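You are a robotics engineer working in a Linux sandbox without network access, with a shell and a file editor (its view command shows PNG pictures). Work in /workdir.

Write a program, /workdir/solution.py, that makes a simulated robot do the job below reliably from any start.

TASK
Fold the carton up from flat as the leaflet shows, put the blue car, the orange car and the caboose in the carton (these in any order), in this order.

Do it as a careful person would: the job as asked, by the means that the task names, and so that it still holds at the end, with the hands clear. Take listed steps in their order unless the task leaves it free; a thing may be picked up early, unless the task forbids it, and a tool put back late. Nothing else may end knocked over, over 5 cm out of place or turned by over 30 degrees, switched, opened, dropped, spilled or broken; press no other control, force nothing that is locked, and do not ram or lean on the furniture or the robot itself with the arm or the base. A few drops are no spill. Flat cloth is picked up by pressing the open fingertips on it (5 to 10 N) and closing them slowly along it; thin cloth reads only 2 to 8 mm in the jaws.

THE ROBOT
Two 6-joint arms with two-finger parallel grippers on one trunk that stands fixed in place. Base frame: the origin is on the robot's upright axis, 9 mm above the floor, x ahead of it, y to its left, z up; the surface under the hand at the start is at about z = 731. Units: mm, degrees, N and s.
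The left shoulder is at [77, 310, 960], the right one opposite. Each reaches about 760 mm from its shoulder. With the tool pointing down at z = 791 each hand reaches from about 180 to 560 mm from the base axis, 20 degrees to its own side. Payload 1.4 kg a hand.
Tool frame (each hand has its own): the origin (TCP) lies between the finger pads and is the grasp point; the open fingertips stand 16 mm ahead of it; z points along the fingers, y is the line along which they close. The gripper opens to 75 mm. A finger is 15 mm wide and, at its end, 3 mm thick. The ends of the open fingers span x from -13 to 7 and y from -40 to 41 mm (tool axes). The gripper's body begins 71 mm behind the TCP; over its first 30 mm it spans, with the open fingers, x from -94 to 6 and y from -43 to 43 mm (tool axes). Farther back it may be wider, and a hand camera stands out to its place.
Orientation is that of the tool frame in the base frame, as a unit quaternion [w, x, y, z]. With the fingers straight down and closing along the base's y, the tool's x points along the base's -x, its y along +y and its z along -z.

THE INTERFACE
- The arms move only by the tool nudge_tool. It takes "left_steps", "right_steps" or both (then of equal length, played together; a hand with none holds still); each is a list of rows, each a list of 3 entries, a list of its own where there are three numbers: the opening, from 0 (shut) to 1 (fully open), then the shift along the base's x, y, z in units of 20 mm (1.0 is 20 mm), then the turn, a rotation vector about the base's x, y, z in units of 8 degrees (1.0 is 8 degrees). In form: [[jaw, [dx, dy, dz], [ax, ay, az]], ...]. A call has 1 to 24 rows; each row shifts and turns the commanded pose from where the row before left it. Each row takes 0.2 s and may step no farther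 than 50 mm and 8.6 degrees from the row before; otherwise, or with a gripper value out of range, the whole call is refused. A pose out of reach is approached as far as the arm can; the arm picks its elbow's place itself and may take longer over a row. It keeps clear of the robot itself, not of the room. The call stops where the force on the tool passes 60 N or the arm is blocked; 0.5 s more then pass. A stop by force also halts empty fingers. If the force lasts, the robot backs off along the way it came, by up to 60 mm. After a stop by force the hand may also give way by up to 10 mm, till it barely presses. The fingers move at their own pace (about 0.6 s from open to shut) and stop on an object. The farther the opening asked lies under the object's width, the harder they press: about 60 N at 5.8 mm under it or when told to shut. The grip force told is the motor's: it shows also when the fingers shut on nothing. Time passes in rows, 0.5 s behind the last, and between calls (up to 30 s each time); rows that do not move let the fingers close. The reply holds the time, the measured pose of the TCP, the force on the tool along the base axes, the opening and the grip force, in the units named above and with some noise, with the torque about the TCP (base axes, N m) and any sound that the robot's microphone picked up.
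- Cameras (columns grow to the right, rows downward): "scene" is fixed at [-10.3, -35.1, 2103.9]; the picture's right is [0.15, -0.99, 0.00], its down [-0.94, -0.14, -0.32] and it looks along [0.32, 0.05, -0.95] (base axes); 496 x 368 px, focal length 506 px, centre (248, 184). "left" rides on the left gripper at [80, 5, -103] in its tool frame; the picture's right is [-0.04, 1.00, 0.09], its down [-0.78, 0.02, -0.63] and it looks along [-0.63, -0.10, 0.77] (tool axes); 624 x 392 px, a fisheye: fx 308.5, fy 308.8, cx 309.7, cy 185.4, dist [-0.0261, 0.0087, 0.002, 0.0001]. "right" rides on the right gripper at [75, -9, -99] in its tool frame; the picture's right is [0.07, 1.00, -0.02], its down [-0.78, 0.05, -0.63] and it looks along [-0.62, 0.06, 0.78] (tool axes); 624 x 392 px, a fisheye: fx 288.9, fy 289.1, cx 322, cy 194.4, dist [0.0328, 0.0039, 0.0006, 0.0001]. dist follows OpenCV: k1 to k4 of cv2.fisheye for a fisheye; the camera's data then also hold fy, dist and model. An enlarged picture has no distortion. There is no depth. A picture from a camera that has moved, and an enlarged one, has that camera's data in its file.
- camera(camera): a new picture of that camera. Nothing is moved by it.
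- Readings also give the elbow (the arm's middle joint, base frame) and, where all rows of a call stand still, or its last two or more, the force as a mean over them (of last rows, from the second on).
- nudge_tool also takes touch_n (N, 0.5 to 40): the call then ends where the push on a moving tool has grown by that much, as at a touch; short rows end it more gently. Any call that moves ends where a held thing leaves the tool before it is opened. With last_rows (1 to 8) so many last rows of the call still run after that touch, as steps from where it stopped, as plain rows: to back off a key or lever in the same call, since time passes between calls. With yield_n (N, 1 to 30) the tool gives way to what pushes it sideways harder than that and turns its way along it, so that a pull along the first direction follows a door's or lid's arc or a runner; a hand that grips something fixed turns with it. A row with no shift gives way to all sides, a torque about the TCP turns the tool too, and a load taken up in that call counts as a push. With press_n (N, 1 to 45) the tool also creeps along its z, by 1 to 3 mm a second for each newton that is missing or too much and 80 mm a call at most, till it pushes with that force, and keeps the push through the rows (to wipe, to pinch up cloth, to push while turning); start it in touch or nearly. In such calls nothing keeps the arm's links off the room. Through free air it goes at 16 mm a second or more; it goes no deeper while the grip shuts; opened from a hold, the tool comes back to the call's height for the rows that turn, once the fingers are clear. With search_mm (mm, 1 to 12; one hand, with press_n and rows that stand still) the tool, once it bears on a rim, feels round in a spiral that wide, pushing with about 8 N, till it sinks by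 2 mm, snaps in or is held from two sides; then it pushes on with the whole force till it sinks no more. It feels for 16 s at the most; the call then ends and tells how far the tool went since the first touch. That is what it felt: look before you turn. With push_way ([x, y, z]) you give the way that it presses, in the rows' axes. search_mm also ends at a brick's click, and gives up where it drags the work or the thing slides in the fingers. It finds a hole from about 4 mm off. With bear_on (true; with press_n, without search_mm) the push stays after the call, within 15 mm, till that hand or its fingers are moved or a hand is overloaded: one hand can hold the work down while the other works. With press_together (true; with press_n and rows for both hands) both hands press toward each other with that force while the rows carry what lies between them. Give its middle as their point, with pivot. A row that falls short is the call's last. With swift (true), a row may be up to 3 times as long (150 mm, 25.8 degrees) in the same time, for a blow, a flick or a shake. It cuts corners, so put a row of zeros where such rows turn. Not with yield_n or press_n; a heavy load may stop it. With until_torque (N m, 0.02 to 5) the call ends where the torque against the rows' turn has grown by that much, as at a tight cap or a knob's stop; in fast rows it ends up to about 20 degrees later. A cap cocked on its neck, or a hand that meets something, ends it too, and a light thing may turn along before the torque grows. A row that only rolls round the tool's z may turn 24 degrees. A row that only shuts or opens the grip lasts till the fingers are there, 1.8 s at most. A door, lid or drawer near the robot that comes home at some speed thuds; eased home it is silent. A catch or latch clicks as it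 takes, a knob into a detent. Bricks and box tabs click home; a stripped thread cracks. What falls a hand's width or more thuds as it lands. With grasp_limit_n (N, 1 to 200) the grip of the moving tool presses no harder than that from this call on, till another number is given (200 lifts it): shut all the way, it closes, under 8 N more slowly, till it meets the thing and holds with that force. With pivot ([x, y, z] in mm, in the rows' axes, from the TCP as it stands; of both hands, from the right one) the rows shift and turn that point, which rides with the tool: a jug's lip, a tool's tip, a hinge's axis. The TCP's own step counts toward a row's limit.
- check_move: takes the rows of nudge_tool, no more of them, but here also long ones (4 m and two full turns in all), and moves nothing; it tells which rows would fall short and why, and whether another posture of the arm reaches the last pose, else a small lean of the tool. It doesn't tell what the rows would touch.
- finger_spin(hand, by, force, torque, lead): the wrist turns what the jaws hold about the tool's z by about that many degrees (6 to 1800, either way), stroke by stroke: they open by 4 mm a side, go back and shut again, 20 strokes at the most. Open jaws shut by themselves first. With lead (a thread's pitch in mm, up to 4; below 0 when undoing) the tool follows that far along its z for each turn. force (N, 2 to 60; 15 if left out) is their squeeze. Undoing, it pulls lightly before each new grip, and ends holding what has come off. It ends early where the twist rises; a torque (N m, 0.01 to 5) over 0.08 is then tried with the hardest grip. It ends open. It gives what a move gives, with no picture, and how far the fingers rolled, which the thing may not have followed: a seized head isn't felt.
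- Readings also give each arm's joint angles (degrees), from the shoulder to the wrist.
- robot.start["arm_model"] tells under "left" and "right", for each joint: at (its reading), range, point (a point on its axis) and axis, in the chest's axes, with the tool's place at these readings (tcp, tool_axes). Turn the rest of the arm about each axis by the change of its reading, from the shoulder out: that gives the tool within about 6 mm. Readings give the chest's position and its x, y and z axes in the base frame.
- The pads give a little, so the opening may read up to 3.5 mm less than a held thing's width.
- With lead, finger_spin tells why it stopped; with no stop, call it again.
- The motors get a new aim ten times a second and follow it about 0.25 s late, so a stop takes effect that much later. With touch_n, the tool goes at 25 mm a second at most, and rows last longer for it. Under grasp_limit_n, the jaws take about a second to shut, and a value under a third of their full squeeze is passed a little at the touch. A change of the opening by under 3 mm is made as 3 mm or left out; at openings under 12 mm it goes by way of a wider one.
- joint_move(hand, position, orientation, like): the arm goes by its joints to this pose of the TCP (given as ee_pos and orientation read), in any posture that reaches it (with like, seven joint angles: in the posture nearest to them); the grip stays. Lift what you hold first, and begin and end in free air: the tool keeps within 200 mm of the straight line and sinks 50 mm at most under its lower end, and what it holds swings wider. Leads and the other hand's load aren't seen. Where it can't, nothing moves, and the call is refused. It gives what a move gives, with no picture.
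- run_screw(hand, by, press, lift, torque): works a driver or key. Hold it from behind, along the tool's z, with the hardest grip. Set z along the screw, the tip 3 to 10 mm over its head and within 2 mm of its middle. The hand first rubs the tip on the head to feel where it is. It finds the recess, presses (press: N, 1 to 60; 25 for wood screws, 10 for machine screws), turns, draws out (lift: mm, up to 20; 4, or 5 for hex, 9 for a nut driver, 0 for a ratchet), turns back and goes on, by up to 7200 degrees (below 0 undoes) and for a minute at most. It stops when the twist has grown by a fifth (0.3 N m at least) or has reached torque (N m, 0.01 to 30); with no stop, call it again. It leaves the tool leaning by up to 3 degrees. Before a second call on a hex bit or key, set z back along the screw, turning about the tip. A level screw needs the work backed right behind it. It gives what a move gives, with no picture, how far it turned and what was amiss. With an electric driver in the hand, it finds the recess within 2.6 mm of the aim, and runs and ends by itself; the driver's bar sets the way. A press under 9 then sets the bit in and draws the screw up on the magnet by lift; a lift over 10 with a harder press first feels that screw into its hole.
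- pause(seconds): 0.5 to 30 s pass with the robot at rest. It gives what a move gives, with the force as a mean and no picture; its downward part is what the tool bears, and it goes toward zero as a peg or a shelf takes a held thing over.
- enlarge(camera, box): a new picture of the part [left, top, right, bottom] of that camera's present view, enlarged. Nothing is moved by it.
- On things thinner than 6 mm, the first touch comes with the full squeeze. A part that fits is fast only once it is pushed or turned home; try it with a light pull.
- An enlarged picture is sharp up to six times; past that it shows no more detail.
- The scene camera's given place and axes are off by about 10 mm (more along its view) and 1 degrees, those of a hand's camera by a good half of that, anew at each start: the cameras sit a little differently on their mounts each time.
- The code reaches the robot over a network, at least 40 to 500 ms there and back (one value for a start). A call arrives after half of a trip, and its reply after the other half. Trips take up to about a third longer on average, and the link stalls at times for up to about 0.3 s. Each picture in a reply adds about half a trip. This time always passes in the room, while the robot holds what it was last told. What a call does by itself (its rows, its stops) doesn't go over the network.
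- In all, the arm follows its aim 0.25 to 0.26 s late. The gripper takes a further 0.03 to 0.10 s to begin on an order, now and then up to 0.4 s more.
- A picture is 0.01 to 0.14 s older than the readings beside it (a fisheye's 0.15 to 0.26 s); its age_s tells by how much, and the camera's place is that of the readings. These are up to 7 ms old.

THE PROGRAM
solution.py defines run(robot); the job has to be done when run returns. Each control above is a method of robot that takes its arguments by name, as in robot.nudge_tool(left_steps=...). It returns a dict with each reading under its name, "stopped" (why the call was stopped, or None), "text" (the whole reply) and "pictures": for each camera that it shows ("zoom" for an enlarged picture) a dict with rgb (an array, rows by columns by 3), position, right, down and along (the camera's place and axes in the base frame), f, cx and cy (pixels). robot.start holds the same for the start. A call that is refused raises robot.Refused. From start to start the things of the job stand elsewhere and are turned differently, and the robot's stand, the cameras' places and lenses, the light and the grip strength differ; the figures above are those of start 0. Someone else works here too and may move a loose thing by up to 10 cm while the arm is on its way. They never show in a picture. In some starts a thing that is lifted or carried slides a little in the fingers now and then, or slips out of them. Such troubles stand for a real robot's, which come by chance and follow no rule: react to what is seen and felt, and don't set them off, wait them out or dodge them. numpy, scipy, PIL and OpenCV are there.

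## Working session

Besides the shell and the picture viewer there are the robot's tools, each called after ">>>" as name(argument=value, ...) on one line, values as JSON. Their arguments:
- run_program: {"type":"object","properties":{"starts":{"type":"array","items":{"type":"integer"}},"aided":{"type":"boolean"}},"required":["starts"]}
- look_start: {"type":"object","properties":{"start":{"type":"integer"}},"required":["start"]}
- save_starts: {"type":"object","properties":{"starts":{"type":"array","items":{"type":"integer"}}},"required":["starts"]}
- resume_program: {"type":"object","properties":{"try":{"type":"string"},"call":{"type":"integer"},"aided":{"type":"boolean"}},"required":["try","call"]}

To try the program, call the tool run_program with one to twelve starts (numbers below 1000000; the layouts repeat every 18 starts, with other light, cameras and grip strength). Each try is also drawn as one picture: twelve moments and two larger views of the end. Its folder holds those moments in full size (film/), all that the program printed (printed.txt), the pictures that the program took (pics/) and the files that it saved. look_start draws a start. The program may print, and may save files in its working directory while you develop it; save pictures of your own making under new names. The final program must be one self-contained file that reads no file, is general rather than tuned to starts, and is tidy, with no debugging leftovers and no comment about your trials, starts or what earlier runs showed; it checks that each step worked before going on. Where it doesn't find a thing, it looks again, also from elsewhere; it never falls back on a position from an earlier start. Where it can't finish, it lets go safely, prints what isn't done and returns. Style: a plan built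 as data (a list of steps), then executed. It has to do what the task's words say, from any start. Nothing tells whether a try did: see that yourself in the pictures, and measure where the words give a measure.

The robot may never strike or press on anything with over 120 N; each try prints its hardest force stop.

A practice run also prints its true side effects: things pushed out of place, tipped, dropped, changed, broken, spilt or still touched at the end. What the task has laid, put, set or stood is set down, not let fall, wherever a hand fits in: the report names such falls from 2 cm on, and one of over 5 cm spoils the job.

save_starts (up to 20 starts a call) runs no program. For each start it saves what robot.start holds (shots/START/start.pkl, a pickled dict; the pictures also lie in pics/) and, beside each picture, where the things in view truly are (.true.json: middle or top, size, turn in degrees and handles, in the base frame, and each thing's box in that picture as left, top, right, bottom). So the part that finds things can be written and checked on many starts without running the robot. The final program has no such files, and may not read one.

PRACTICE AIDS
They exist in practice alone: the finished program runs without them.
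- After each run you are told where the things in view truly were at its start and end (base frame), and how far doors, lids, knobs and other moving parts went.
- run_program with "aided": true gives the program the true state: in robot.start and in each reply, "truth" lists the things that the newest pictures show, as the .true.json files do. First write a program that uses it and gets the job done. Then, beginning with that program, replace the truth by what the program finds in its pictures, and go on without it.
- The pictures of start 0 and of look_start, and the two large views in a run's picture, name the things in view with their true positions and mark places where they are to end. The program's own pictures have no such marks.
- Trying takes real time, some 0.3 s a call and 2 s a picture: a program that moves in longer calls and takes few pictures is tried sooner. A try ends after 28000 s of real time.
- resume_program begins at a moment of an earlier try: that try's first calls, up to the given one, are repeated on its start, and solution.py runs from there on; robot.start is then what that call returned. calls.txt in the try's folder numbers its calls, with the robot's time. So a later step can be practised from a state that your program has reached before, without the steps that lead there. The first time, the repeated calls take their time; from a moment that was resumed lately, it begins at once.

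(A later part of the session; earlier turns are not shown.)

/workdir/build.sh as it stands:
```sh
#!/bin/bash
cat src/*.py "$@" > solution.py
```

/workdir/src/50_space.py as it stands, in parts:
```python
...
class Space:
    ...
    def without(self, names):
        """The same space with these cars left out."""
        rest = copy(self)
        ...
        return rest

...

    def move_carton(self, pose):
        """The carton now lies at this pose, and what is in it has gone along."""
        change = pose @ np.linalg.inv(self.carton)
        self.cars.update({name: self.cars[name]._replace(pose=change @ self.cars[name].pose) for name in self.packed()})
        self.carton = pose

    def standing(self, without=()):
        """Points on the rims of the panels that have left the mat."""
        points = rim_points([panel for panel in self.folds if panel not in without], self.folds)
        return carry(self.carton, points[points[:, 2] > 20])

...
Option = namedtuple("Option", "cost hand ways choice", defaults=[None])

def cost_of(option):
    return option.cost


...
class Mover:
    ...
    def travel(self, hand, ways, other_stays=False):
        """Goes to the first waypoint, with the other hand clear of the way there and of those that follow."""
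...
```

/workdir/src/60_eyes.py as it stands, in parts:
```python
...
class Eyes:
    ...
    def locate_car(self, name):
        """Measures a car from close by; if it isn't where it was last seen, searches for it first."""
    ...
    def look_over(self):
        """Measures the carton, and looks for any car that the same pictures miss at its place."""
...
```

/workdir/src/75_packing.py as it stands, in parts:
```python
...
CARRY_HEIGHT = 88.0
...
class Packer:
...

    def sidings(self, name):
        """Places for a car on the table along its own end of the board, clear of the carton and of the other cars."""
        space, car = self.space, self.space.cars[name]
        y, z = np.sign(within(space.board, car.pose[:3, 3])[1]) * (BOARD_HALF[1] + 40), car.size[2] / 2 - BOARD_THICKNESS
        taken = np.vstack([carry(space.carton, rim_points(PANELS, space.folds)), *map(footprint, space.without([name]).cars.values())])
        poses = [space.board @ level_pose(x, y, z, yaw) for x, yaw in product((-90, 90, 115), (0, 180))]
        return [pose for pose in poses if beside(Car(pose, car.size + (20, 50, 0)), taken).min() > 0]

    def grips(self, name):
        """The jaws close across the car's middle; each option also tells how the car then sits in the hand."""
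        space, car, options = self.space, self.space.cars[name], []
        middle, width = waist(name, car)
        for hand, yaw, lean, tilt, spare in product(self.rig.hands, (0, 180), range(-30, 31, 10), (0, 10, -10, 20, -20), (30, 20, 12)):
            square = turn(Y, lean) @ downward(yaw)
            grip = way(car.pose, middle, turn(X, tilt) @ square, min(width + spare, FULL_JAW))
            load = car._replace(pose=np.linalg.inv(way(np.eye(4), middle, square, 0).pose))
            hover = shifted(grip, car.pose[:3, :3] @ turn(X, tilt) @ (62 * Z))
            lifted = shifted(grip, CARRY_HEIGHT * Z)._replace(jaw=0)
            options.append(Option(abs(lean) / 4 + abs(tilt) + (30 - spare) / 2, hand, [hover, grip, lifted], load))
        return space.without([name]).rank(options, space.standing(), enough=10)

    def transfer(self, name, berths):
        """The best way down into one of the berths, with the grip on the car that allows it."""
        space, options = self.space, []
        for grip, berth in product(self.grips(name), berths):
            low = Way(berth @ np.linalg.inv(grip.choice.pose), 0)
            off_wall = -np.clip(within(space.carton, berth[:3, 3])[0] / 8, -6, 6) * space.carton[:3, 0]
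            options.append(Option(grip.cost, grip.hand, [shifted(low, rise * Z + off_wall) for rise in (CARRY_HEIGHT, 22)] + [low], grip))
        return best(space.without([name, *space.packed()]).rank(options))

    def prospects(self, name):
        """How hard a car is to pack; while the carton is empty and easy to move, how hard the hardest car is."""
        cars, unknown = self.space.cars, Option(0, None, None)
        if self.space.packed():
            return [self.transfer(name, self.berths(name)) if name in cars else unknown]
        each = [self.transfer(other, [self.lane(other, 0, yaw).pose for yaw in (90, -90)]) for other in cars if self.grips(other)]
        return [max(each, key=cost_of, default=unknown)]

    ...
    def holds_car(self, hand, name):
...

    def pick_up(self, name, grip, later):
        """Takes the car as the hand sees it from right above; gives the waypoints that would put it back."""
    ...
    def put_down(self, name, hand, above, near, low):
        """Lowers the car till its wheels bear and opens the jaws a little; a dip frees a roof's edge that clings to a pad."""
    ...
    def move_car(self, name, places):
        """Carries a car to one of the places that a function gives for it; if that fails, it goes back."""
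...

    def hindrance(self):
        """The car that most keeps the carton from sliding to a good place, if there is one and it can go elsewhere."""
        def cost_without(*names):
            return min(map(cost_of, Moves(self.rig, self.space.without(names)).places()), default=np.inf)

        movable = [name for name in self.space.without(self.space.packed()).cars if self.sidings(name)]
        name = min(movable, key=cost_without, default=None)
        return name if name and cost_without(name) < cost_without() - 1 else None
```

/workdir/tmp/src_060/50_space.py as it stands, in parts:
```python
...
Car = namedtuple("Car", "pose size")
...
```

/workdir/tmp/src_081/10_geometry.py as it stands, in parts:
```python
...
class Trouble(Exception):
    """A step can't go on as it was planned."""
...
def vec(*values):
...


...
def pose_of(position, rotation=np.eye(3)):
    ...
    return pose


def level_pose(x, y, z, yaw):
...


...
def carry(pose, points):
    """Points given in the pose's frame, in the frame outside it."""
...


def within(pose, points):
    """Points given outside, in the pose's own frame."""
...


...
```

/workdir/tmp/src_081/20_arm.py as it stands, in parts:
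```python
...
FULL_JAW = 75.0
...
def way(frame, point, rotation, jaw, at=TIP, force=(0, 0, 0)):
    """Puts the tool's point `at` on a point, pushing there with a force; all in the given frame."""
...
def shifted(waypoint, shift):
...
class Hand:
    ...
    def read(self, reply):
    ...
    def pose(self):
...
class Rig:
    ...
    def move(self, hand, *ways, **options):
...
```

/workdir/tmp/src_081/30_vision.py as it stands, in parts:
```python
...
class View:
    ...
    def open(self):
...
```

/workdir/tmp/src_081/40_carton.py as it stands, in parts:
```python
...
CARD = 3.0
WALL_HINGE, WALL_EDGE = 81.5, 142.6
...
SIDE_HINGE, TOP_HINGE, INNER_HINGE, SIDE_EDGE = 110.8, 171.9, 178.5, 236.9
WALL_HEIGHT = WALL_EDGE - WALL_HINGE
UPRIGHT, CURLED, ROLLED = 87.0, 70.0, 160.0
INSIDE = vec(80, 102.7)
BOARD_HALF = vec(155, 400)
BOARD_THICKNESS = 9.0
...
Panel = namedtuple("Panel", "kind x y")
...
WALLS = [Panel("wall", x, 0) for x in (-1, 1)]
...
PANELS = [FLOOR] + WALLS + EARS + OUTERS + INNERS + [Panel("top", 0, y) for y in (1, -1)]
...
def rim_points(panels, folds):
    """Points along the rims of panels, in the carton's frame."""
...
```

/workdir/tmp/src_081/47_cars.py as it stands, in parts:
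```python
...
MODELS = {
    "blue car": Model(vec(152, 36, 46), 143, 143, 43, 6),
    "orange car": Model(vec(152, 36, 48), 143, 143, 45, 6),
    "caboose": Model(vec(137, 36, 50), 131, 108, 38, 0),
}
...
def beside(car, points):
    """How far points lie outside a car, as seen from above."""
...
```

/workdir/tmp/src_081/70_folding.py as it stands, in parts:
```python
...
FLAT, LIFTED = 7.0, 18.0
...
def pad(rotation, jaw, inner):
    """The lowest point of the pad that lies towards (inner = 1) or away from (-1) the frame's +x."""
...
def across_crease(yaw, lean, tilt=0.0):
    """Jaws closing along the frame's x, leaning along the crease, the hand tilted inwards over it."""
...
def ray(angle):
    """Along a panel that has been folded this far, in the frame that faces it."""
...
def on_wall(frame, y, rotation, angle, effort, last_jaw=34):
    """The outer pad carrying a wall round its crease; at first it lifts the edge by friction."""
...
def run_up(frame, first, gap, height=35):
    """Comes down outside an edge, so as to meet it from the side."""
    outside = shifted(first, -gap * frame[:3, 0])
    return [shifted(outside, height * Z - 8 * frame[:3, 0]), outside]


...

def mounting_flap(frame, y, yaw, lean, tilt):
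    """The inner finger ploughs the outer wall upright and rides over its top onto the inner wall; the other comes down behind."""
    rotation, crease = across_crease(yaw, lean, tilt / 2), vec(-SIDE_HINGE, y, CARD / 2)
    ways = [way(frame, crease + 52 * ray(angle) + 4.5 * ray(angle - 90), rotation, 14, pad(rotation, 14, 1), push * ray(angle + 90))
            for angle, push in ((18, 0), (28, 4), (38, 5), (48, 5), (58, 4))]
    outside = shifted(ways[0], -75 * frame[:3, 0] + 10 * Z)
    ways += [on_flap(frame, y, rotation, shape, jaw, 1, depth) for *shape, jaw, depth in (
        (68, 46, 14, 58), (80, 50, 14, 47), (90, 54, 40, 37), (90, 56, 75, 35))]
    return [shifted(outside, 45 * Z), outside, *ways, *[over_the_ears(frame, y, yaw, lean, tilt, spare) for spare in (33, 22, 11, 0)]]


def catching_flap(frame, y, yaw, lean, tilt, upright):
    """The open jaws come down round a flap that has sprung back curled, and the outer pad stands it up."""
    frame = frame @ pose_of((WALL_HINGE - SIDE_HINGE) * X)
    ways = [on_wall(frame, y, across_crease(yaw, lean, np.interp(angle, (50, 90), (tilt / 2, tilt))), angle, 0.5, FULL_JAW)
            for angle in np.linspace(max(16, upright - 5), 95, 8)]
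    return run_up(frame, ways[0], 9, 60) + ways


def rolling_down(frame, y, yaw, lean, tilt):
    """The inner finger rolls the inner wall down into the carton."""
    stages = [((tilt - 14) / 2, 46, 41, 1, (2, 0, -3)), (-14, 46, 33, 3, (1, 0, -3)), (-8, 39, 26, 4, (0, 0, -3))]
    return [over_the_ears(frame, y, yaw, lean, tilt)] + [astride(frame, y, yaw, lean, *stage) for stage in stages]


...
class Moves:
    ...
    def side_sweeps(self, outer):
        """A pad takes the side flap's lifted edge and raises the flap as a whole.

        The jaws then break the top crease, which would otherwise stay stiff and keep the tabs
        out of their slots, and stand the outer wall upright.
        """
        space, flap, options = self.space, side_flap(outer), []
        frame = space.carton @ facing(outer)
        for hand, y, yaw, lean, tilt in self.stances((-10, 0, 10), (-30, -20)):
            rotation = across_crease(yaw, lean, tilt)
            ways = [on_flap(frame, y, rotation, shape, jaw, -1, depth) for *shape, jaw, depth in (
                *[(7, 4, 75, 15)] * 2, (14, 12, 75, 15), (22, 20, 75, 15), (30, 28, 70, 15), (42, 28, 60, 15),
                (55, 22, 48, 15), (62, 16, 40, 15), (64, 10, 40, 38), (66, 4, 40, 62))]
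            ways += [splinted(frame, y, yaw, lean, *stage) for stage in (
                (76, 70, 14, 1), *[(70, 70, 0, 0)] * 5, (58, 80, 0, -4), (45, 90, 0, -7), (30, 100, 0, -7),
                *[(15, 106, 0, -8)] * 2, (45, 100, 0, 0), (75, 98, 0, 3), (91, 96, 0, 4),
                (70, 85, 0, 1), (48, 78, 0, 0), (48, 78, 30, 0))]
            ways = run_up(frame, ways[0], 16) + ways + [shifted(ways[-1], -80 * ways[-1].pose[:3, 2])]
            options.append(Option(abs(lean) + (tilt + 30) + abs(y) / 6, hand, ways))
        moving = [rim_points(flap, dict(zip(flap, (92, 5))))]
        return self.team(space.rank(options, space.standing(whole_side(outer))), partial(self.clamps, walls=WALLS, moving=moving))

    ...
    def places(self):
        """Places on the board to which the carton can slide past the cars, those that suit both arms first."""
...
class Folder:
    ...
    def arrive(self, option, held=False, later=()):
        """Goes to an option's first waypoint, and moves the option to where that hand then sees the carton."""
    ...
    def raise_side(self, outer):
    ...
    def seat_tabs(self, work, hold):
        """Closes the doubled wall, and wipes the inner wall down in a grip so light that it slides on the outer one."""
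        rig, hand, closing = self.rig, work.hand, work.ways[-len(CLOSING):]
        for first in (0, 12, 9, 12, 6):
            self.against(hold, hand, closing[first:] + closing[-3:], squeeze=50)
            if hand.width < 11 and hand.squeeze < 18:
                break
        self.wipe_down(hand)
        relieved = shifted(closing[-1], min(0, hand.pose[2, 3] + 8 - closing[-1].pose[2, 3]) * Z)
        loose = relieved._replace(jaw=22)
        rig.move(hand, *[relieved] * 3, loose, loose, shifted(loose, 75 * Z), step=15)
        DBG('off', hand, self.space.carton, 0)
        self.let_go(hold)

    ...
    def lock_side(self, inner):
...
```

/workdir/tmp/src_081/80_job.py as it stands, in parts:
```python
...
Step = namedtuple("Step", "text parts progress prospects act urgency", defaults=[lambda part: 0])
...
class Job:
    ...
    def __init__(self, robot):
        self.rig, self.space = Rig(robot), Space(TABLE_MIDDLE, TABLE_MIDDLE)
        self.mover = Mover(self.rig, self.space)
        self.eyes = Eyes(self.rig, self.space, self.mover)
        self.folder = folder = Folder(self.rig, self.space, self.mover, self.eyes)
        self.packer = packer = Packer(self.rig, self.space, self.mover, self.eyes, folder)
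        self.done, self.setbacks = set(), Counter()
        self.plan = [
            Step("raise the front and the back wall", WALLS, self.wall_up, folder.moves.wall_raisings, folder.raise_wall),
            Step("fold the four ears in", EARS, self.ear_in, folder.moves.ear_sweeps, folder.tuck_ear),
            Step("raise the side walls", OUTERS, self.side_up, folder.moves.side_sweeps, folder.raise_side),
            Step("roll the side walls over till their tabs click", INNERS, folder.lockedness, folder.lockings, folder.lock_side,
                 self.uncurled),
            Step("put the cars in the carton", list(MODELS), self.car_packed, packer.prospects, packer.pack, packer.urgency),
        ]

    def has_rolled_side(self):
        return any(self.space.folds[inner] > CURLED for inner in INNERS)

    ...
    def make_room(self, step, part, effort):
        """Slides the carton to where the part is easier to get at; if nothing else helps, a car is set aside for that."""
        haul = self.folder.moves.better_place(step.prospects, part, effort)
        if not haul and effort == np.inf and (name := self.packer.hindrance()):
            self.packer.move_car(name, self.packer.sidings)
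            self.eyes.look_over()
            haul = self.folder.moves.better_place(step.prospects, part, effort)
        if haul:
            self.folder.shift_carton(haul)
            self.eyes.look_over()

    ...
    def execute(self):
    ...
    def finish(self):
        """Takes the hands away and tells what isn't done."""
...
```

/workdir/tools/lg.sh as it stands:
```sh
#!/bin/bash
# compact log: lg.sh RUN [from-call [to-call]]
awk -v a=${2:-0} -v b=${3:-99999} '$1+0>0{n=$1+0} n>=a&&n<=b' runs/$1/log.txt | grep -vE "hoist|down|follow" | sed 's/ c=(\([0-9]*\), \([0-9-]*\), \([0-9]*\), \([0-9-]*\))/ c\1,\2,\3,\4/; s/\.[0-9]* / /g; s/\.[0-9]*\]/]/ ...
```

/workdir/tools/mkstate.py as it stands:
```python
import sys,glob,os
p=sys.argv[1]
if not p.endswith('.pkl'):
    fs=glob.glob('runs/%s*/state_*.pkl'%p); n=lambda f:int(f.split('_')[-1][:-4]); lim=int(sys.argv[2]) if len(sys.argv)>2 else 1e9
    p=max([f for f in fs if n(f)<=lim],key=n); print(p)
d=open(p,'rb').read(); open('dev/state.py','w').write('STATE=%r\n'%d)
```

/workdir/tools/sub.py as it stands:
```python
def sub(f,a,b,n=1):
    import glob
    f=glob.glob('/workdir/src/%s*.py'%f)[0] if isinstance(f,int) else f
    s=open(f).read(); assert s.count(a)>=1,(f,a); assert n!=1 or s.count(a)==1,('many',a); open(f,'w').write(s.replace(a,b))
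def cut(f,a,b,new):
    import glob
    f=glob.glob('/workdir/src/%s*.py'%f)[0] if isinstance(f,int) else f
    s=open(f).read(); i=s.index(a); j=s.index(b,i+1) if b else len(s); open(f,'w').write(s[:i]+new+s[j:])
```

```bash
cd /workdir && cat > tmp/e.py <<'E'
exec(open('tools/sub.py').read())
cut(75,'    def sidings','    def grips','''    def sidings(self, name):
        """Places for a car across its own end of the board, clear of the carton and of the other cars; the farthest first."""
        space, car = self.space, self.space.cars[name]
        side = np.sign(within(space.board, car.pose[:3, 3])[1])
        taken = np.vstack([space.card(), *map(footprint, space.without([name]).cars.values())])
        poses = [space.board @ level_pose(x, side * (BOARD_HALF[1] + beyond), car.size[2] / 2 - BOARD_THICKNESS * (beyond > 0), yaw)
                 for beyond, x, yaw in product((40, -30, -85), (-90, 0, 90, 115), (0, 180)) if beyond > 0 or x <= 90]
        return [pose for pose in poses if beside(Car(pose, car.size + (30, 50, 0)), taken).min() > 0]

''')
sub(75,'''        """The best way down into one of the berths, with the grip on the car that allows it."""''','''        """The best way down into one of the berths, the earlier the better, with the grip on the car that allows it."""''')
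sub(75,'for grip, berth in product(self.grips(name), berths):','for grip, (rank, berth) in product(self.grips(name), enumerate(berths)):')
sub(75,'''            options.append(Option(grip.cost, grip.hand, [shifted(low, rise * Z + off_wall) for rise in (CARRY_HEIGHT, 22)] + [low], grip))
''','''            ways = [shifted(low, rise * Z + off_wall) for rise in (CARRY_HEIGHT, 22)] + [low]
            options.append(Option(grip.cost + rank, grip.hand, ways, grip))
''')
cut(75,'    def move_car','    def hindrance','''    def move_car(self, name, places, arrive):
        """Carries a car to one of the places that a function gives for it; if that fails, it goes back."""
        self.eyes.locate_car(name)
        descent = self.transfer(name, places(name))
        hand, way_back = descent.hand, self.pick_up(name, descent.choice, descent.ways)
        try:
            if self.holds_car(hand, name):
                self.rig.move(hand, way_back[0], step=12)
            if self.holds_car(hand, name):
                descent = arrive(descent)
        except Trouble:
            with suppress(Trouble):
                self.mover.travel(hand, way_back)
            self.put_down(name, hand, *way_back)
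            raise
        self.put_down(name, hand, *descent.ways)

    def pack(self, name):
        self.set_down.discard(name)
        self.move_car(name, self.berths, self.folder.arrive)
        self.set_down.add(name)

    def set_aside(self, name):
        self.move_car(name, self.sidings, lambda descent: self.mover.travel(descent.hand, descent.ways) or descent)

''')
sub(50,'''    def standing(self''','''    def card(self):
        """Points on the rims of all panels."""
        return carry(self.carton, rim_points(PANELS, self.folds))

    def standing(self''')
sub(47,'carry(space.carton, rim_points(PANELS, space.folds))','space.card()')
sub(80,'self.packer.move_car(name, self.packer.sidings)','self.packer.set_aside(name)')
sub(80,'''            Step("raise the front''','''            Step("clear the flat carton of cars", list(MODELS), self.car_clear, lambda name: [NO_EFFORT], packer.set_aside),
            Step("raise the front''')
sub(80,'''    def has_rolled_side''','''    def car_clear(self, name):
        """A car that stands over the card's edge would be tipped by the folding."""
        space = self.space
        untouched = max(space.folds.values()) < FLAT and not self.setbacks[name]
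        return not (untouched and name in space.cars and beside(space.cars[name], space.card()).min() < 4)

    def has_rolled_side''')
sub(50,'''

def cost_of''','''NO_EFFORT = Option(0, None, None)


def cost_of''')
sub(75,'''        cars, unknown = self.space.cars, Option(0, None, None)
''','''        cars = self.space.cars
''')
sub(75,'if name in cars else unknown]','if name in cars else NO_EFFORT]')
sub(75,'default=unknown','default=NO_EFFORT')
sub(40,'87.0, 70.0, 160.0','87.0, 80.0, 160.0')
sub(70,'''            if hand.width < 11 and hand.squeeze < 18:
                break
''','''            if hand.width < 11 and hand.squeeze < 18:
                break
            if hand.width > 28:
                raise Trouble("the side wall doesn't close")
''')
E
python3 tmp/e.py; grep -n -B2 -A4 "^NO_EFFORT" src/50_space.py; grep -hE "^[0-9]+ w24 " runs/08[2]_*/log.txt runs/07[489]_*/log.txt | sed 's/.*\] w\([0-9]*\) g\([0-9]*\).*/\1,\2/' | tr '\n' ' '; cat dev/p.py dev/t7.py
```

```text
89-# One way of doing a thing: what speaks against it, who does it, its waypoints, and what else was chosen.
90-Option = namedtuple("Option", "cost hand ways choice", defaults=[None])
91:NO_EFFORT = Option(0, None, None)
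92-
93-
94-def cost_of(option):
95-    return option.cost
9,19 40,49 37,48 9,34 9,26 9,37 9,32 9,15 9,32 9,15 9,26 9,20 9,32 9,14 8,0 50,46 9,12 9,11 9,11 9,26 9,36 9,13 9,23 9,14 9,28 9,12 9,19 SPL=99; FROM=9999; CAMS=()
def ACT(job):
    for p in INNERS:
        try: job.folder.lock_side(p)
        except Trouble as e: print('TROUBLE',e); job.mover.back_off()
        job.eyes.look_over()




def run(robot):
    job=boot(robot,STATE); rig=job.rig
    G['split']=SPL
    def hook():
        if G['spy'].n>FROM: [rig.robot.camera(camera=c) for c in CAMS]
    G['hook']=hook
    try: ACT(job)
    except Trouble as e: print("CAN'T",e)
```

```bash
cd /workdir && python3 - <<'E'
exec(open('tools/sub.py').read())
sub(80,'max(space.folds.values()) < FLAT','max(map(space.folds.get, WALLS)) < FLAT')
E
grep -E -A4 "^[0-9]+ w24 .*\] w(37|50) " runs/08[2]_*/log.txt runs/07[489]_*/log.txt | tr -s ' ' | cut -c6-130
cat > dev/p.py <<'E'
SPL=2; FROM=9999; CAMS=()
def ACT(job):
    job.folder.raise_side(Panel('outer',0,-1))
    job.eyes.look_over()
E
python3 tools/mkstate.py runs/082_start21/state_300.pkl; ./build.sh dev/dbg.py dev/state.py dev/p.py dev/t7.py
```

```text
082_start21/log.txt:555 w24 r [ -4.1 -26.3 1.6] w37 g48 F [6 2 5] H17 fw=82 rbe=72 rfe=63 riw=0 row=20 rwt=105 c=(462, 134, 7
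082_start21/log.txt-556 w12 r [ -4.4 -26.8 1.1] w36 g53 F [7 3 4] H19 rfe=62 riw=-2 row=19 rwt=106
082_start21/log.txt- ! 557 stopped in row 7 (left hand): the held thing left the tool; the commanded pose is now the measured
082_start21/log.txt-558 w15 r [ -3.5 -32.4 -2.5] w18 g47 F [ -3 -15 -2] H22 fw=87 rfe=47 riw=-18 row=6 rwt=112 c=(463, 136, 7
082_start21/log.txt-559 w12 r [ -3. -32.2 -2.9] w18 g55 F [8 0 0] H22 fw=88 riw=-21 row=5 rwt=115 c=(463, 136, 744, -98)

074_start20/log.txt:590 w24 r [ 3.1 17.9 10.5] w50 g46 F [-5 -1 15] H21 rbe=93 riw=130 row=84 rwt=-5
074_start20/log.txt- ! 591 stopped in row 6 (right hand): the held thing left the tool; the commanded pose is now the measure
074_start20/log.txt-592 w12 r [-1. 3.3 -5.5] w9 g15 F [ 5 14 -9] H24 rbe=90 rfe=90 riw=110 row=90 rwt=70 c=(378, 185, 749, -9
074_start20/log.txt- ! 593 heard: click, click
074_start20/log.txt-594 seat r [ -6.6 -111.7 -14.5] w9 g15 F [-5 -9 55] H22 riw=99 rwt=81 c=(378, 185, 746, -94)
```

>>> resume_program(try="082_start21", call=300, aided=true)

```text
start 21: the program ran to its end; ended at 708 s after 40 calls; force stops 1, the hardest at 69 N; side effects: none; picture: runs/088_start21/film.png
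truly, at the start (base frame, mm): carton middle [477.0, 129.0, 744.0], turned -65.0 degrees; blue car middle [599.0, -104.0, 767.0], turned -152.0 degrees; carton inside top [481.0, 130.0, 746.0], turned -65.0 degrees; orange car middle [636.0, -287.0, 751.0], turned -2.0 degrees; caboose middle [451.0, 430.0, 768.0], turned 173.0 degrees; carton left front ear middle [316.0, 213.0, 744.0], turned to 0.0 degrees (shut 90.0, open 0.0); carton left outer wall middle [418.0, 257.0, 744.0], turned to 0.0 degrees (shut 90.0, open 0.0); carton left wall top middle [403.0, 288.0, 744.0], turned to -0.0 degrees (shut 90.0, open 0.0); carton left inner wall middle [389.0, 318.0, 744.0], turned to -0.0 degrees (shut 90.0, open 0.0); carton front wall middle [376.0, 82.0, 744.0], turned to -0.0 degrees (shut 90.0, open 0.0); stock box kit board middle [472.0, 127.0, 738.0], turned -75.0 degrees; carton left back ear middle [517.0, 307.0, 744.0], turned to 0.0 degrees (shut 90.0, open 0.0); caboose second wheelset middle [480.0, 426.0, 748.0], turned to -0.0 degrees (shut 0.0, open 360.0); carton back wall middle [579.0, 176.0, 744.0], turned to -0.0 degrees (shut 90.0, open 0.0); orange car first wheelset middle [579.0, -265.0, 751.0], turned to 12.1 degrees (shut 0.0, open 360.0); carton right front ear middle [438.0, -49.0, 744.0], turned to 0.0 degrees (shut 90.0, open 0.0)
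truly, at the end (base frame, mm): carton middle [418.0, 146.0, 744.0], turned -88.0 degrees; blue car middle [599.0, -104.0, 767.0], turned -152.0 degrees; carton inside top [422.0, 147.0, 746.0], turned -88.0 degrees; orange car middle [636.0, -287.0, 751.0], turned -2.0 degrees; caboose middle [452.0, 429.0, 768.0], turned 173.0 degrees; carton right inner wall middle [424.0, -25.0, 812.0], turned to -1.0 degrees (shut 90.0, open 0.0); carton right front ear middle [367.0, 31.0, 783.0], turned to 81.2 degrees (shut 90.0, open 0.0); carton left front ear middle [359.0, 256.0, 783.0], turned to 84.2 degrees (shut 90.0, open 0.0); carton right wall top middle [424.0, -17.0, 780.0], turned to 45.2 degrees (shut 90.0, open 0.0); carton right back ear middle [489.0, 34.0, 789.0], turned to 78.9 degrees (shut 90.0, open 0.0); carton right outer wall middle [423.0, 10.0, 760.0], turned to 31.5 degrees (shut 90.0, open 0.0); carton left back ear middle [481.0, 265.0, 788.0], turned to 75.8 degrees (shut 90.0, open 0.0); carton front wall middle [327.0, 143.0, 774.0], turned to 72.7 degrees (shut 90.0, open 0.0); carton left outer wall middle [413.0, 288.0, 744.0], turned to 0.4 degrees (shut 90.0, open 0.0); carton left wall top middle [412.0, 322.0, 745.0], turned to 0.1 degrees (shut 90.0, open 0.0); carton left inner wall middle [410.0, 355.0, 745.0], turned to 0.1 degrees (shut 90.0, open 0.0)
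truly, parts that move: carton left front ear turns from 90 (shut) to 0 (open) degrees: 0 at the start, -2.1 to 113.8 on the way, 84.2 at the end; carton left outer wall turns from 90 (shut) to 0 (open) degrees: 0 at the start, 0 to 0.5 on the way, 0.4 at the end; carton left wall top turns from 90 (shut) to 0 (open) degrees: -0 at the start, -0 to 0.1 on the way, 0.1 at the end; carton left inner wall turns from 90 (shut) to 0 (open) degrees: -0 at the start, -0 to 0.1 on the way, 0.1 at the end; carton front wall turns from 90 (shut) to 0 (open) degrees: -0 at the start, -0 to 107.4 on the way, 72.7 at the end; carton left back ear turns from 90 (shut) to 0 (open) degrees: 0 at the start, -0.9 to 106.1 on the way, 75.8 at the end; caboose second wheelset turns from 0 (shut) to 360 (open) degrees: -0 at the start, -0.4 to -0 on the way, -0.4 at the end; carton back wall turns from 90 (shut) to 0 (open) degrees: -0 at the start, -0 to 103.7 on the way, 57 at the end
```

```bash
cd /workdir && grep -E "hoist|down" runs/088_start21/log.txt | tr -s ' ' | cut -c1-130; awk '$1>=310&&$1<=317' runs/082_start21/log.txt | tr -s ' '| cut -c1-130; tools/lg.sh 088_start21 308 331; echo; grep -hE "^[0-9]+ down" runs/082_start*/log.txt runs/077*/log.txt | grep -oE "[lr](ow|wt|iw)=[-0-9]+.*" | sed 's/c=.*//; s/[lr][bf]e=[0-9]* //g' | tr '\n' '|'
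```

```text
316 hoist l [-77.1 72.6 43.8] w2 g28 F [ 0 0 -3] H2 fw=75 c=(416, 144, 765, -88)
318 down l [-81.9 70.5 2. ] w5 g0 F [ 1 -1 13] H2 fw=85 riw=2 row=4 rwt=2 c=(416, 147, 744, -88)
311 hover r sh0.94 [-1.3 2.2 0.8] [ 0.1 -0.1 -0. ]
313 hoist l [-77.6 74.4 43. ] w2 g27 F [ 1 -1 -4] H2 fw=75 c=(417, 144, 765, -88)
314 under r [-0.3 1. 0.3] w75 g0 F [-6 -4 3] H-3 fw=76 c=(415, 146, 765, -87)
315 down l [-84.8 74.4 1.5] w5 g0 F [-2 2 21] H2 fw=85 low=1 riw=2 row=5 rwt=2 c=(414, 147, 744, -87)
310 hold l [ 3 -5 -0] w10 g6 F [ 0 1 16] H1 bw=57 fw=89 lbe=76 lfe=84 rbe=79 rfe=81 c418,144,744,-87
314 hover r sh0 [-0 1 0] [ 0 -0 0 ]
317 under r [ 1 -0 0] w75 g0 F [ 0 -2 3] H-4 fw=76 c414,145,765,-88
319 w2 r [ 2 -1 -4] w75 g1 F [ 1 -1 -4] H16 fw=86 riw=4 row=9 rwt=5
320 w4 r [ 3 -7 -5] w70 g2 F [ 0 -5 -2] H16 riw=12 row=23 rwt=13
321 w6 r [ 4 -3 -3] w47 g1 F [ 3 -2 -1] H17 fw=85 rfe=84 riw=10 row=48
322 w8 r [ 2 -2 2] w40 g1 F [ 0 -3 5] H17 fw=86 rfe=85 riw=6 row=57 rwt=8
323 w10 r [ 4 -1 1] w16 g1 F [-7 -6 2] H17 fw=85 rfe=86 riw=2 row=63 rwt=4
324 w12 r [ 4 -3 -1 ] w2 g55 F [9 2 4] H17 row=60 rwt=10
325 w14 r [ 3 -3 -1] w3 g28 F [8 1 4] H18 
326 w16 r [4 0 0] w3 g28 F [-5 -3 3] H17 fw=86 rfe=85 row=56 rwt=21
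327 w18 r [ 2 -2 -2] w3 g30 F [-5 -4 4] H15 rfe=81 riw=3 row=26 rwt=71
328 w20 r [ 1 -1 -2] w3 g27 F [-4 -7 8] H16 fw=85 riw=5 row=11 rwt=89
329 w22 r [ 2 -6 -0] w2 g28 F [ -9 -12 1] H15 rfe=86 riw=0 row=61 rwt=39 c416,147,745,-88
330 w24 r [ 3 -11 -4] w2 g28 F [8 3 1] H16 rfe=84 riw=-1 row=50 rwt=41 c416,147,744,-88
331 w26 r [ 0 -4 -5] w31 g0 F [ 2 2 -2] H15 rfe=81 row=32 rwt=45

low=1 riw=2 row=5 rwt=2 |liw=2 low=4 lwt=2 |riw=3 row=16 rwt=71 |row=14 rwt=70 |liw=2 low=4 lwt=2 row=1 |low=30 riw=2 row=4 rwt=2 |liw=2 low=5 lwt=2 row=1 |low=31 riw=2 row=6 rwt=3 |liw=2 low=5 lwt=2 row=1 |riw=2 row=5 rwt=2 |liw=1 low=4 lwt=2 |riw=2 row=5 rwt=2 |low=1 riw=2 row=6 rwt=3 |liw=2 low=4 lwt=2 |liw=2 low=4 lwt=2 row=1 |riw=3 row=7 rwt=3 |riw=2 row=4 rwt=2 |liw=2 low=5 lwt=2 row=23 |liw=2 low=4 lwt=2 |riw=2 row=6 rwt=2 |low=1 riw=2 row=5 rwt=3 |liw=2 low=5 lwt=2 row=33 |liw=2 low=6 lwt=3 row=0 |riw=2 row=5 rwt=2 |low=19 lwt=81 row=48 |liw=2 low=4 lwt=2 |riw=2 row=4 rwt=2 |
```

```bash
cd /workdir && python3 - <<'E'
exec(open('tools/sub.py').read())
sub(70,'''            if hand.width > 28:
                raise Trouble("the side wall doesn't close")
''','''        if hand.width > 16:
            raise Trouble("the side wall doesn't close")
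''')
sub(70,'(55, 22, 48, 15), (62, 16, 40, 15), (64, 10, 40, 38), (66, 4, 40, 62))]','(55, 22, 48, 15), (92 + tilt, 16, 40, 15), (94 + tilt, 10, 40, 38), (96 + tilt, 4, 40, 62))]')
E
cat > dev/p.py <<'E'
SPL=4; FROM=9999; CAMS=()
def ACT(job):
    job.folder.lock_side(Panel('inner',0,-1))
    job.eyes.look_over(); job.execute(); job.finish()
E
python3 tools/mkstate.py runs/082_start21/state_442.pkl; ./build.sh dev/dbg.py dev/state.py dev/p.py dev/t7.py
```

```text
(no output)
```

>>> resume_program(try="082_start21", call=442, aided=true)

```text
start 21: the program ran to its end; ended at 1050 s after 43 calls; force stops 0; side effects: stock box is still touched; stock box front is still touched; stock box right back ear is still touched; stock box right inner is still touched; stock box right front ear is still touched; picture: runs/089_start21/film.png
truly, at the start (base frame, mm): carton middle [477.0, 129.0, 744.0], turned -65.0 degrees; blue car middle [599.0, -104.0, 767.0], turned -152.0 degrees; carton inside top [481.0, 130.0, 746.0], turned -65.0 degrees; orange car middle [636.0, -287.0, 751.0], turned -2.0 degrees; caboose middle [451.0, 430.0, 768.0], turned 173.0 degrees; carton left front ear middle [316.0, 213.0, 744.0], turned to 0.0 degrees (shut 90.0, open 0.0); carton left outer wall middle [418.0, 257.0, 744.0], turned to 0.0 degrees (shut 90.0, open 0.0); carton left wall top middle [403.0, 288.0, 744.0], turned to -0.0 degrees (shut 90.0, open 0.0); carton left inner wall middle [389.0, 318.0, 744.0], turned to -0.0 degrees (shut 90.0, open 0.0); carton front wall middle [376.0, 82.0, 744.0], turned to -0.0 degrees (shut 90.0, open 0.0); stock box kit board middle [472.0, 127.0, 738.0], turned -75.0 degrees; carton left back ear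 middle [517.0, 307.0, 744.0], turned to 0.0 degrees (shut 90.0, open 0.0); caboose second wheelset middle [480.0, 426.0, 748.0], turned to -0.0 degrees (shut 0.0, open 360.0); carton back wall middle [579.0, 176.0, 744.0], turned to -0.0 degrees (shut 90.0, open 0.0); orange car first wheelset middle [579.0, -265.0, 751.0], turned to 12.1 degrees (shut 0.0, open 360.0); carton right front ear middle [438.0, -49.0, 744.0], turned to 0.0 degrees (shut 90.0, open 0.0)
truly, at the end (base frame, mm): carton middle [446.0, 104.0, 752.0], turned -95.0 degrees; blue car middle [600.0, -104.0, 767.0], turned -152.0 degrees; carton inside top [450.0, 104.0, 753.0], turned -95.0 degrees; orange car middle [636.0, -287.0, 751.0], turned -2.0 degrees; caboose middle [452.0, 429.0, 768.0], turned 173.0 degrees; carton right front ear middle [390.0, 12.0, 784.0], turned to 104.8 degrees (shut 90.0, open 0.0); carton right inner wall middle [433.0, -33.0, 763.0], turned to 5.7 degrees (shut 90.0, open 0.0); carton right outer wall middle [433.0, -37.0, 751.0], turned to -11.7 degrees (shut 90.0, open 0.0); carton left front ear middle [410.0, 216.0, 776.0], turned to 89.7 degrees (shut 90.0, open 0.0); carton right wall top middle [431.0, -63.0, 748.0], turned to 158.2 degrees (shut 90.0, open 0.0); carton front wall middle [363.0, 113.0, 779.0], turned to 88.2 degrees (shut 90.0, open 0.0); carton right back ear middle [481.0, -6.0, 789.0], turned to 89.3 degrees (shut 90.0, open 0.0); carton left inner wall middle [455.0, 209.0, 778.0], turned to 85.7 degrees (shut 90.0, open 0.0); carton left outer wall middle [455.0, 216.0, 777.0], turned to 89.6 degrees (shut 90.0, open 0.0); carton left wall top middle [454.0, 214.0, 808.0], turned to 93.7 degrees (shut 90.0, open 0.0); stock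 box kit board middle [473.0, 127.0, 738.0], turned -75.0 degrees
truly, parts that move: carton left front ear turns from 90 (shut) to 0 (open) degrees: 0 at the start, 0 to 90.6 on the way, 89.7 at the end; carton left outer wall turns from 90 (shut) to 0 (open) degrees: 0 at the start, 0 to 90.4 on the way, 89.6 at the end; carton left wall top turns from 90 (shut) to 0 (open) degrees: -0 at the start, -0.2 to 95.8 on the way, 93.7 at the end; carton left inner wall turns from 90 (shut) to 0 (open) degrees: -0 at the start, -0.1 to 112.8 on the way, 85.7 at the end; carton front wall turns from 90 (shut) to 0 (open) degrees: -0 at the start, -0 to 91.2 on the way, 88.2 at the end; carton left back ear turns from 90 (shut) to 0 (open) degrees: 0 at the start, 0 to 117.4 on the way, 89.7 at the end; caboose second wheelset turns from 0 (shut) to 360 (open) degrees: -0 at the start, -0 to -0 on the way, -0 at the end; carton back wall turns from 90 (shut) to 0 (open) degrees: -0 at the start, -0 to 90.2 on the way, 90.2 at the end
```

```bash
cd /workdir && tools/lg.sh 089_start21 450 472; grep -E "hoist|down" runs/089_start21/log.txt | tr -s ' '
```

```text
451 hold l [-1 -0 -2] w6 g0 F [-3 2 23] H-2 bw=90 fw=88 lbe=90 lfe=90 liw=86 low=90 lwt=94 rbe=79 rfe=81 riw=4 row=8 rwt=69 c
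455 hover r sh0 [1 0 0 ] [-0 -0 -0]
459 under r [-2 -2 0 ] w14 g0 F [-6 -5 3] H-4 fw=89 row=10 rwt=84 c442,107,780,-95
461 w4 r [-0 0 -1 ] w14 g0 F [ 1 -3 -2] H23 fw=87 rbe=86 rfe=86 row=56 rwt=70
462 w8 r [-1 2 -2] w75 g0 F [ 8 6 -2] H22 rbe=80 rfe=81 row=27
463 w12 r [ -7 -21 -13] w42 g4 F [ 6 -9 6] H23 rbe=118 rfe=119 riw=5 row=24 rwt=130 c446,105,744,-95
464 w4 r [ -8 -19 0] w39 g3 F [ -7 -10 5] H24 rbe=103 rfe=104 riw=7 row=15 rwt=139
465 w4 r [ -9 -16 7] w35 g2 F [ -8 -11 4] H24 fw=88 rbe=108 rfe=118 riw=8 row=12 rwt=146
466 w8 r [ -9 -14 6] w32 g2 F [-10 -13 4] H25 rbe=101 rfe=117 row=10
467 w12 r [ -8 -12 4] w26 g4 F [-8 -9 2] H25 rbe=94 rfe=116 row=3 rwt=148
468 w16 r [ -8 -12 7] w20 g42 F [ 5 5 10] H24 rbe=86 rfe=101 riw=4 row=0 rwt=144
469 w20 r [ -8 -13 8] w18 g50 F [ 1 1 12] H24 rbe=83 rfe=93 riw=2 rwt=141
470 w24 r [ -8 -13 8] w18 g50 F [-1 -3 12] H25 
471 w4 r [-6 -6 3] w17 g13 F [6 7 4] H24 rbe=93 rfe=109 riw=7 rwt=152
472 w8 r [-6 -6 4] w15 g43 F [7 7 7] H23 rbe=89 rfe=102 riw=5 rwt=149
458 hoist l [-80.9 76.5 41.9] w2 g28 F [ 0 -1 -3] H-0 fw=90 c=(446, 102, 783, -95)
460 down l [-85.6 75.7 0.7] w4 g0 F [-4 1 22] H2 rbe=80 row=21 rwt=71 c=(445, 104, 744, -95)
```

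```bash
cd /workdir && python3 - <<'E'
exec(open('tools/sub.py').read())
sub(40,'87.0, 80.0, 160.0','87.0, 60.0, 160.0')
cut(70,'def mounting_flap','    outside = shifted','''def ploughing(frame, y, rotation, angle, jaw, inner):
    """A fingertip under the outer wall, which it has raised to this angle."""
    point = vec(-SIDE_HINGE, y, CARD / 2) + 52 * ray(angle) + 4.5 * ray(angle - 90)
    push = np.interp(angle, (18, 28, 38, 48, 58), (0, 4, 5, 5, 4))
    return way(frame, point, rotation, jaw, pad(rotation, jaw, inner), push * ray(angle + 90))


def mounting_flap(frame, y, yaw, lean, tilt):
    """The inner finger ploughs the outer wall upright and rides over its top onto the inner wall; the other comes down behind."""
    rotation = across_crease(yaw, lean, tilt / 2)
    ways = [ploughing(frame, y, rotation, angle, 14, 1) for angle in range(18, 59, 10)]
''')
cut(70,'def catching_flap','def rolling_down','''def catching_flap(frame, y, yaw, lean, tilt, upright):
    """The open jaws come down round a flap that has sprung back curled, and the outer pad stands it up."""
    as_wall, ways = frame @ pose_of((WALL_HINGE - SIDE_HINGE) * X), []
    for angle in np.linspace(max(18, upright - 5), 95, 8):
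        rotation = across_crease(yaw, lean, np.interp(angle, (50, 90), (tilt / 2, tilt)))
        ways.append(ploughing(frame, y, rotation, angle, FULL_JAW, -1) if angle < 41 else on_wall(as_wall, y, rotation, angle, 0.5, FULL_JAW))
    return run_up(frame, ways[0], np.interp(upright, (20, 46), (22, 9)), 60) + ways


''')
sub(70,'if hand.width > 16:','if hand.width > 13:')
E
./build.sh dev/dbg.py dev/state.py dev/p.py dev/t7.py
```

```text
(no output)
```

>>> resume_program(try="082_start21", call=442, aided=true)

```text
start 21: the program ran to its end; ended at 1043 s after 41 calls; force stops 0; side effects: stock box is still touched; stock box front is still touched; stock box right side is still touched; stock box right roll is still touched; stock box right inner is still touched; picture: runs/090_start21/film.png
truly, at the start (base frame, mm): carton middle [477.0, 129.0, 744.0], turned -65.0 degrees; blue car middle [599.0, -104.0, 767.0], turned -152.0 degrees; carton inside top [481.0, 130.0, 746.0], turned -65.0 degrees; orange car middle [636.0, -287.0, 751.0], turned -2.0 degrees; caboose middle [451.0, 430.0, 768.0], turned 173.0 degrees; carton left front ear middle [316.0, 213.0, 744.0], turned to 0.0 degrees (shut 90.0, open 0.0); carton left outer wall middle [418.0, 257.0, 744.0], turned to 0.0 degrees (shut 90.0, open 0.0); carton left wall top middle [403.0, 288.0, 744.0], turned to -0.0 degrees (shut 90.0, open 0.0); carton left inner wall middle [389.0, 318.0, 744.0], turned to -0.0 degrees (shut 90.0, open 0.0); carton front wall middle [376.0, 82.0, 744.0], turned to -0.0 degrees (shut 90.0, open 0.0); stock box kit board middle [472.0, 127.0, 738.0], turned -75.0 degrees; carton left back ear middle [517.0, 307.0, 744.0], turned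 to 0.0 degrees (shut 90.0, open 0.0); caboose second wheelset middle [480.0, 426.0, 748.0], turned to -0.0 degrees (shut 0.0, open 360.0); carton back wall middle [579.0, 176.0, 744.0], turned to -0.0 degrees (shut 90.0, open 0.0); orange car first wheelset middle [579.0, -265.0, 751.0], turned to 12.1 degrees (shut 0.0, open 360.0); carton right front ear middle [438.0, -49.0, 744.0], turned to 0.0 degrees (shut 90.0, open 0.0)
truly, at the end (base frame, mm): carton middle [447.0, 105.0, 744.0], turned -95.0 degrees; blue car middle [599.0, -104.0, 767.0], turned -152.0 degrees; carton inside top [451.0, 105.0, 746.0], turned -95.0 degrees; orange car middle [636.0, -287.0, 751.0], turned -2.0 degrees; caboose middle [452.0, 429.0, 768.0], turned 173.0 degrees; carton right front ear middle [393.0, 1.0, 773.0], turned to 88.6 degrees (shut 90.0, open 0.0); carton right inner wall middle [436.0, -12.0, 803.0], turned to 88.0 degrees (shut 90.0, open 0.0); carton right outer wall middle [435.0, -23.0, 769.0], turned to 53.6 degrees (shut 90.0, open 0.0); carton right wall top middle [433.0, -41.0, 797.0], turned to 32.1 degrees (shut 90.0, open 0.0); carton left front ear middle [413.0, 216.0, 773.0], turned to 89.7 degrees (shut 90.0, open 0.0); carton front wall middle [366.0, 113.0, 775.0], turned to 90.9 degrees (shut 90.0, open 0.0); carton right back ear middle [481.0, -7.0, 773.0], turned to 88.6 degrees (shut 90.0, open 0.0); carton left inner wall middle [457.0, 209.0, 775.0], turned to 85.8 degrees (shut 90.0, open 0.0); carton left outer wall middle [458.0, 216.0, 775.0], turned to 89.6 degrees (shut 90.0, open 0.0); carton left wall top middle [457.0, 212.0, 805.0], turned to 93.5 degrees (shut 90.0, open 0.0); stock box kit board middle [473.0, 127.0, 738.0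], turned -75.0 degrees
truly, parts that move: carton left front ear turns from 90 (shut) to 0 (open) degrees: 0 at the start, 0 to 89.7 on the way, 89.7 at the end; carton left outer wall turns from 90 (shut) to 0 (open) degrees: 0 at the start, 0 to 89.6 on the way, 89.6 at the end; carton left wall top turns from 90 (shut) to 0 (open) degrees: -0 at the start, -0 to 93.7 on the way, 93.5 at the end; carton left inner wall turns from 90 (shut) to 0 (open) degrees: -0 at the start, -0 to 85.8 on the way, 85.8 at the end; carton front wall turns from 90 (shut) to 0 (open) degrees: -0 at the start, -0 to 91.3 on the way, 90.9 at the end; carton left back ear turns from 90 (shut) to 0 (open) degrees: 0 at the start, 0 to 0 on the way, 0 at the end; caboose second wheelset turns from 0 (shut) to 360 (open) degrees: -0 at the start, -0 to -0 on the way, -0 at the end; carton back wall turns from 90 (shut) to 0 (open) degrees: -0 at the start, -0 to 91.3 on the way, 90.9 at the end
```

```bash
cd /workdir && tools/lg.sh 090_start21 458 480 | head -16; tail -2 runs/090_start21/log.txt | cut -c1-120;  grep -h -B1 -A8 "under.*rwt=7[01]\|under.* [lr]wt=8" runs/0[67]*/log.txt | head -0; grep -l "LOOK.* 1[01][0-9] .*err" runs/0[5-7]*/log.txt | tr '\n' ' '
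```

```text
458 under r [-3 -0 3] w75 g0 F [-6 -4 3] H-3 fw=86 rbe=91 rfe=98 row=5 c445,114,773,-95
460 w4 r [ -2 -12 -5 ] w75 g1 F [9 0 0] H22 bw=87 rbe=84 rfe=85 row=41
461 w7 r [-4 -8 -4] w75 g1 F [ 7 -2 0] H22 rbe=88 rfe=88 riw=3 row=72
462 w4 r [-6 -3 11] w68 g27 F [-3 -9 17] H21 rbe=99 rfe=98 riw=28 row=61
463 w4 r [-8 0 22 ] w61 g55 F [ 2 -3 26] H21 bw=91 fw=91 rbe=119 rfe=118 riw=101 row=72
464 w8 r [-8 3 21] w61 g55 F [ 1 -5 26] H22 row=73
465 w12 r [-7 5 21] w61 g55 F [-1 -4 25] H21 rbe=118 row=72
466 w16 r [-7 4 18] w61 g55 F [ 3 3 24] H20 bw=90 rbe=89 rfe=89 riw=100 row=69
467 w20 r [-6 3 16] w61 g55 F [ 3 2 23] H20 row=66
468 w24 r [-6 3 16] w61 g55 F [ 3 1 23] H20 
469 w4 r [-8 2 18] w61 g55 F [ 4 2 23] H20 bw=91 rbe=93 rfe=92 riw=99 row=67
470 w8 r [-7 3 16] w61 g55 F [ 5 1 22] H21 rbe=89 rfe=89 row=64
471 w12 r [-6 3 17 ] w61 g55 F [ 4 0 23] H21 
472 w4 r [-8 1 18] w61 g54 F [ 5 0 22] H21 rbe=102 rfe=101 riw=96 row=66
473 w8 r [-7 0 17] w61 g54 F [ 5 3 21] H21 rbe=89 rfe=89 riw=95 row=63
474 w12 r [-7 0 15 ] w61 g55 F [ 5 3 18] H21 row=60
483 w18 r [-8.  -5.7 11.1] w60 g50 F [ 5  2 13] H21 
CAN'T the side wall doesn't close
runs/063_start13/log.txt runs/068_start13/log.txt runs/071_start13/log.txt runs/078_start24/log.txt 
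```

```bash
cd /workdir; grep -hE -A1 "^[0-9]+ (under . .* w1[345] |down)" runs/082_start*/log.txt | grep -E " w(12|7) " | sed 's/ c=.*//; s/H[0-9]* //' | tr -s ' ' | cut -c1-120; grep -hE "^[0-9]+ w4 " runs/082_start*/log.txt | sed 's/ c=.*//; s/H[0-9]* //' | tr -s ' ' | cut -c1-120
```

```text
403 w12 l [ 3.6 -1.4 -0.2] w43 g5 F [-6 2 0] fw=90 lbe=117 lfe=91 liw=6 low=90 lwt=65
459 w7 r [ 3.2 -37.9 -25.9] w75 g1 F [ 10 -10 -3] fw=85 lwt=93 rbe=76 rfe=73 row=22 rwt=70
492 w7 l [ 1.5 2.5 -2.1] w75 g1 F [1 3 3] bw=74 lbe=118 lfe=90 liw=51 low=88 lwt=39
520 w7 l [1.6 0.9 1. ] w75 g0 F [-6 2 1] lbe=110 lfe=90 liw=57 low=90 lwt=26
552 w7 r [ -1.7 -42.7 -28.7] w75 g0 F [ 7 -8 -2] fw=84 lfe=87 rfe=64 row=16
590 w7 l [ 2.7 2.5 -0.6] w75 g0 F [-2 3 6] bw=73 lbe=108 lfe=90 liw=57 low=90 lwt=24
380 down r [-82.4 -77.6 2.1] w7 g1 F [ 0 -2 22] H-3 fw=84 liw=2 low=4 lwt=2 row=1
438 w12 l [ 1.8 -1.2 -1.8] w42 g0 F [6 5 2] lbe=119 lfe=111 liw=12 low=92 lwt=58
498 w12 r [2.8 1.8 1.1] w42 g3 F [-1 -3 0] rbe=90 rfe=90 riw=5 row=90 rwt=67
431 w12 r [2.4 3.4 0.9] w46 g2 F [-1 -3 2] rbe=115 rfe=89 riw=5 row=85 rwt=72
473 w12 l [ 1.6 -1.9 -4.1] w42 g2 F [ 6 4 -2] fw=88 lbe=90 lfe=90 liw=5 low=90 lwt=71
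370 w12 r [0.3 1.1 0.5] w45 g0 F [10 0 0] lfe=80 low=22 rbe=116 rfe=90 riw=5 row=88 rwt=66
409 w12 l [-1.5 -0.5 0.1] w52 g0 F [ 0 1 -3] lbe=89 lfe=89 liw=6 low=82 lwt=72
438 w12 l [ 1. -0.9 -0.9] w43 g2 F [-1 2 -1] fw=88 lbe=122 lfe=90 liw=5 low=90 lwt=71
493 w12 r [ 0.4 1.2 -1.7] w50 g1 F [-1 -3 0] rbe=89 rfe=89 riw=6 row=86 rwt=70
465 w12 l [ 1.3 -1.4 2.5] w45 g1 F [-1 2 0] lbe=108 lfe=90 liw=5 low=89 lwt=58 rfe=81
521 w12 r [ 0.1 0.3 -3.1] w52 g0 F [ 1 0 -3] rbe=90 rfe=90 riw=5 row=90 rwt=66
414 w4 l [ 2.2 -5.4 6.2] w39 g0 F [-1 1 7] fw=86 liw=32 lwt=96
460 w4 r [ 8.2 -33.9 -5. ] w44 g17 F [ -4 -18 0] liw=90 lwt=89 rfe=74 row=25 rwt=80
493 w4 l [ -2.3 -11.3 19.3] w51 g24 F [ 0 10 31] bw=78 fw=89 lbe=110 lfe=158 liw=71 low=92 lwt=23 row=6
521 w4 l [ -1. -12.8 24.1] w52 g20 F [ 7 13 35] lbe=107 lfe=158 liw=73 low=92 lwt=15 rfe=63 row=5
553 w4 r [ -3.4 -38.8 -5.7] w40 g15 F [ 2 -8 1] fw=83 row=18 rwt=80
591 w4 l [ -0.8 -11.2 24.2] w51 g23 F [-5 11 36] bw=75 fw=89 lbe=106 lfe=158 liw=74 low=92 lwt=14 row=5
449 w4 l [-0.9 -6.8 1.6] w39 g1 F [-5 3 7] fw=86 lbe=93 lfe=92 liw=42 lwt=100
499 w4 r [2.2 5. 5.5] w39 g0 F [-4 -5 6] riw=29 rwt=100
440 w4 r [6.7 8.9 4.8] w38 g1 F [-5 -5 5] bw=91 fw=84 rfe=92 riw=65 row=90 rwt=70
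474 w4 l [-0.4 -4.5 2.2] w38 g1 F [-3 1 7] liw=33 lwt=100
379 w4 r [3.2 4.8 6.1] w38 g2 F [-10 -2 6] fw=86 low=25 rfe=92 riw=29 row=90 rwt=99
410 w4 l [-1.4 -5.1 4.2] w39 g1 F [-4 2 5] lbe=90 lfe=90 liw=39 low=90 lwt=91
448 w4 l [-0.3 -4. 6.3] w37 g1 F [-1 0 6] fw=86 liw=37 lwt=97 rbe=81 row=22
494 w4 r [1.2 3.3 3.6] w38 g2 F [-5 -5 6] rbe=90 rfe=90 riw=32 row=90 rwt=100
475 w4 l [ 1.4 -5. 6.7] w39 g0 F [-5 3 5] fw=86 liw=28 lwt=96 row=20
522 w4 r [-0.4 6.4 1.4] w41 g1 F [-4 -3 5] riw=34 rwt=100
```

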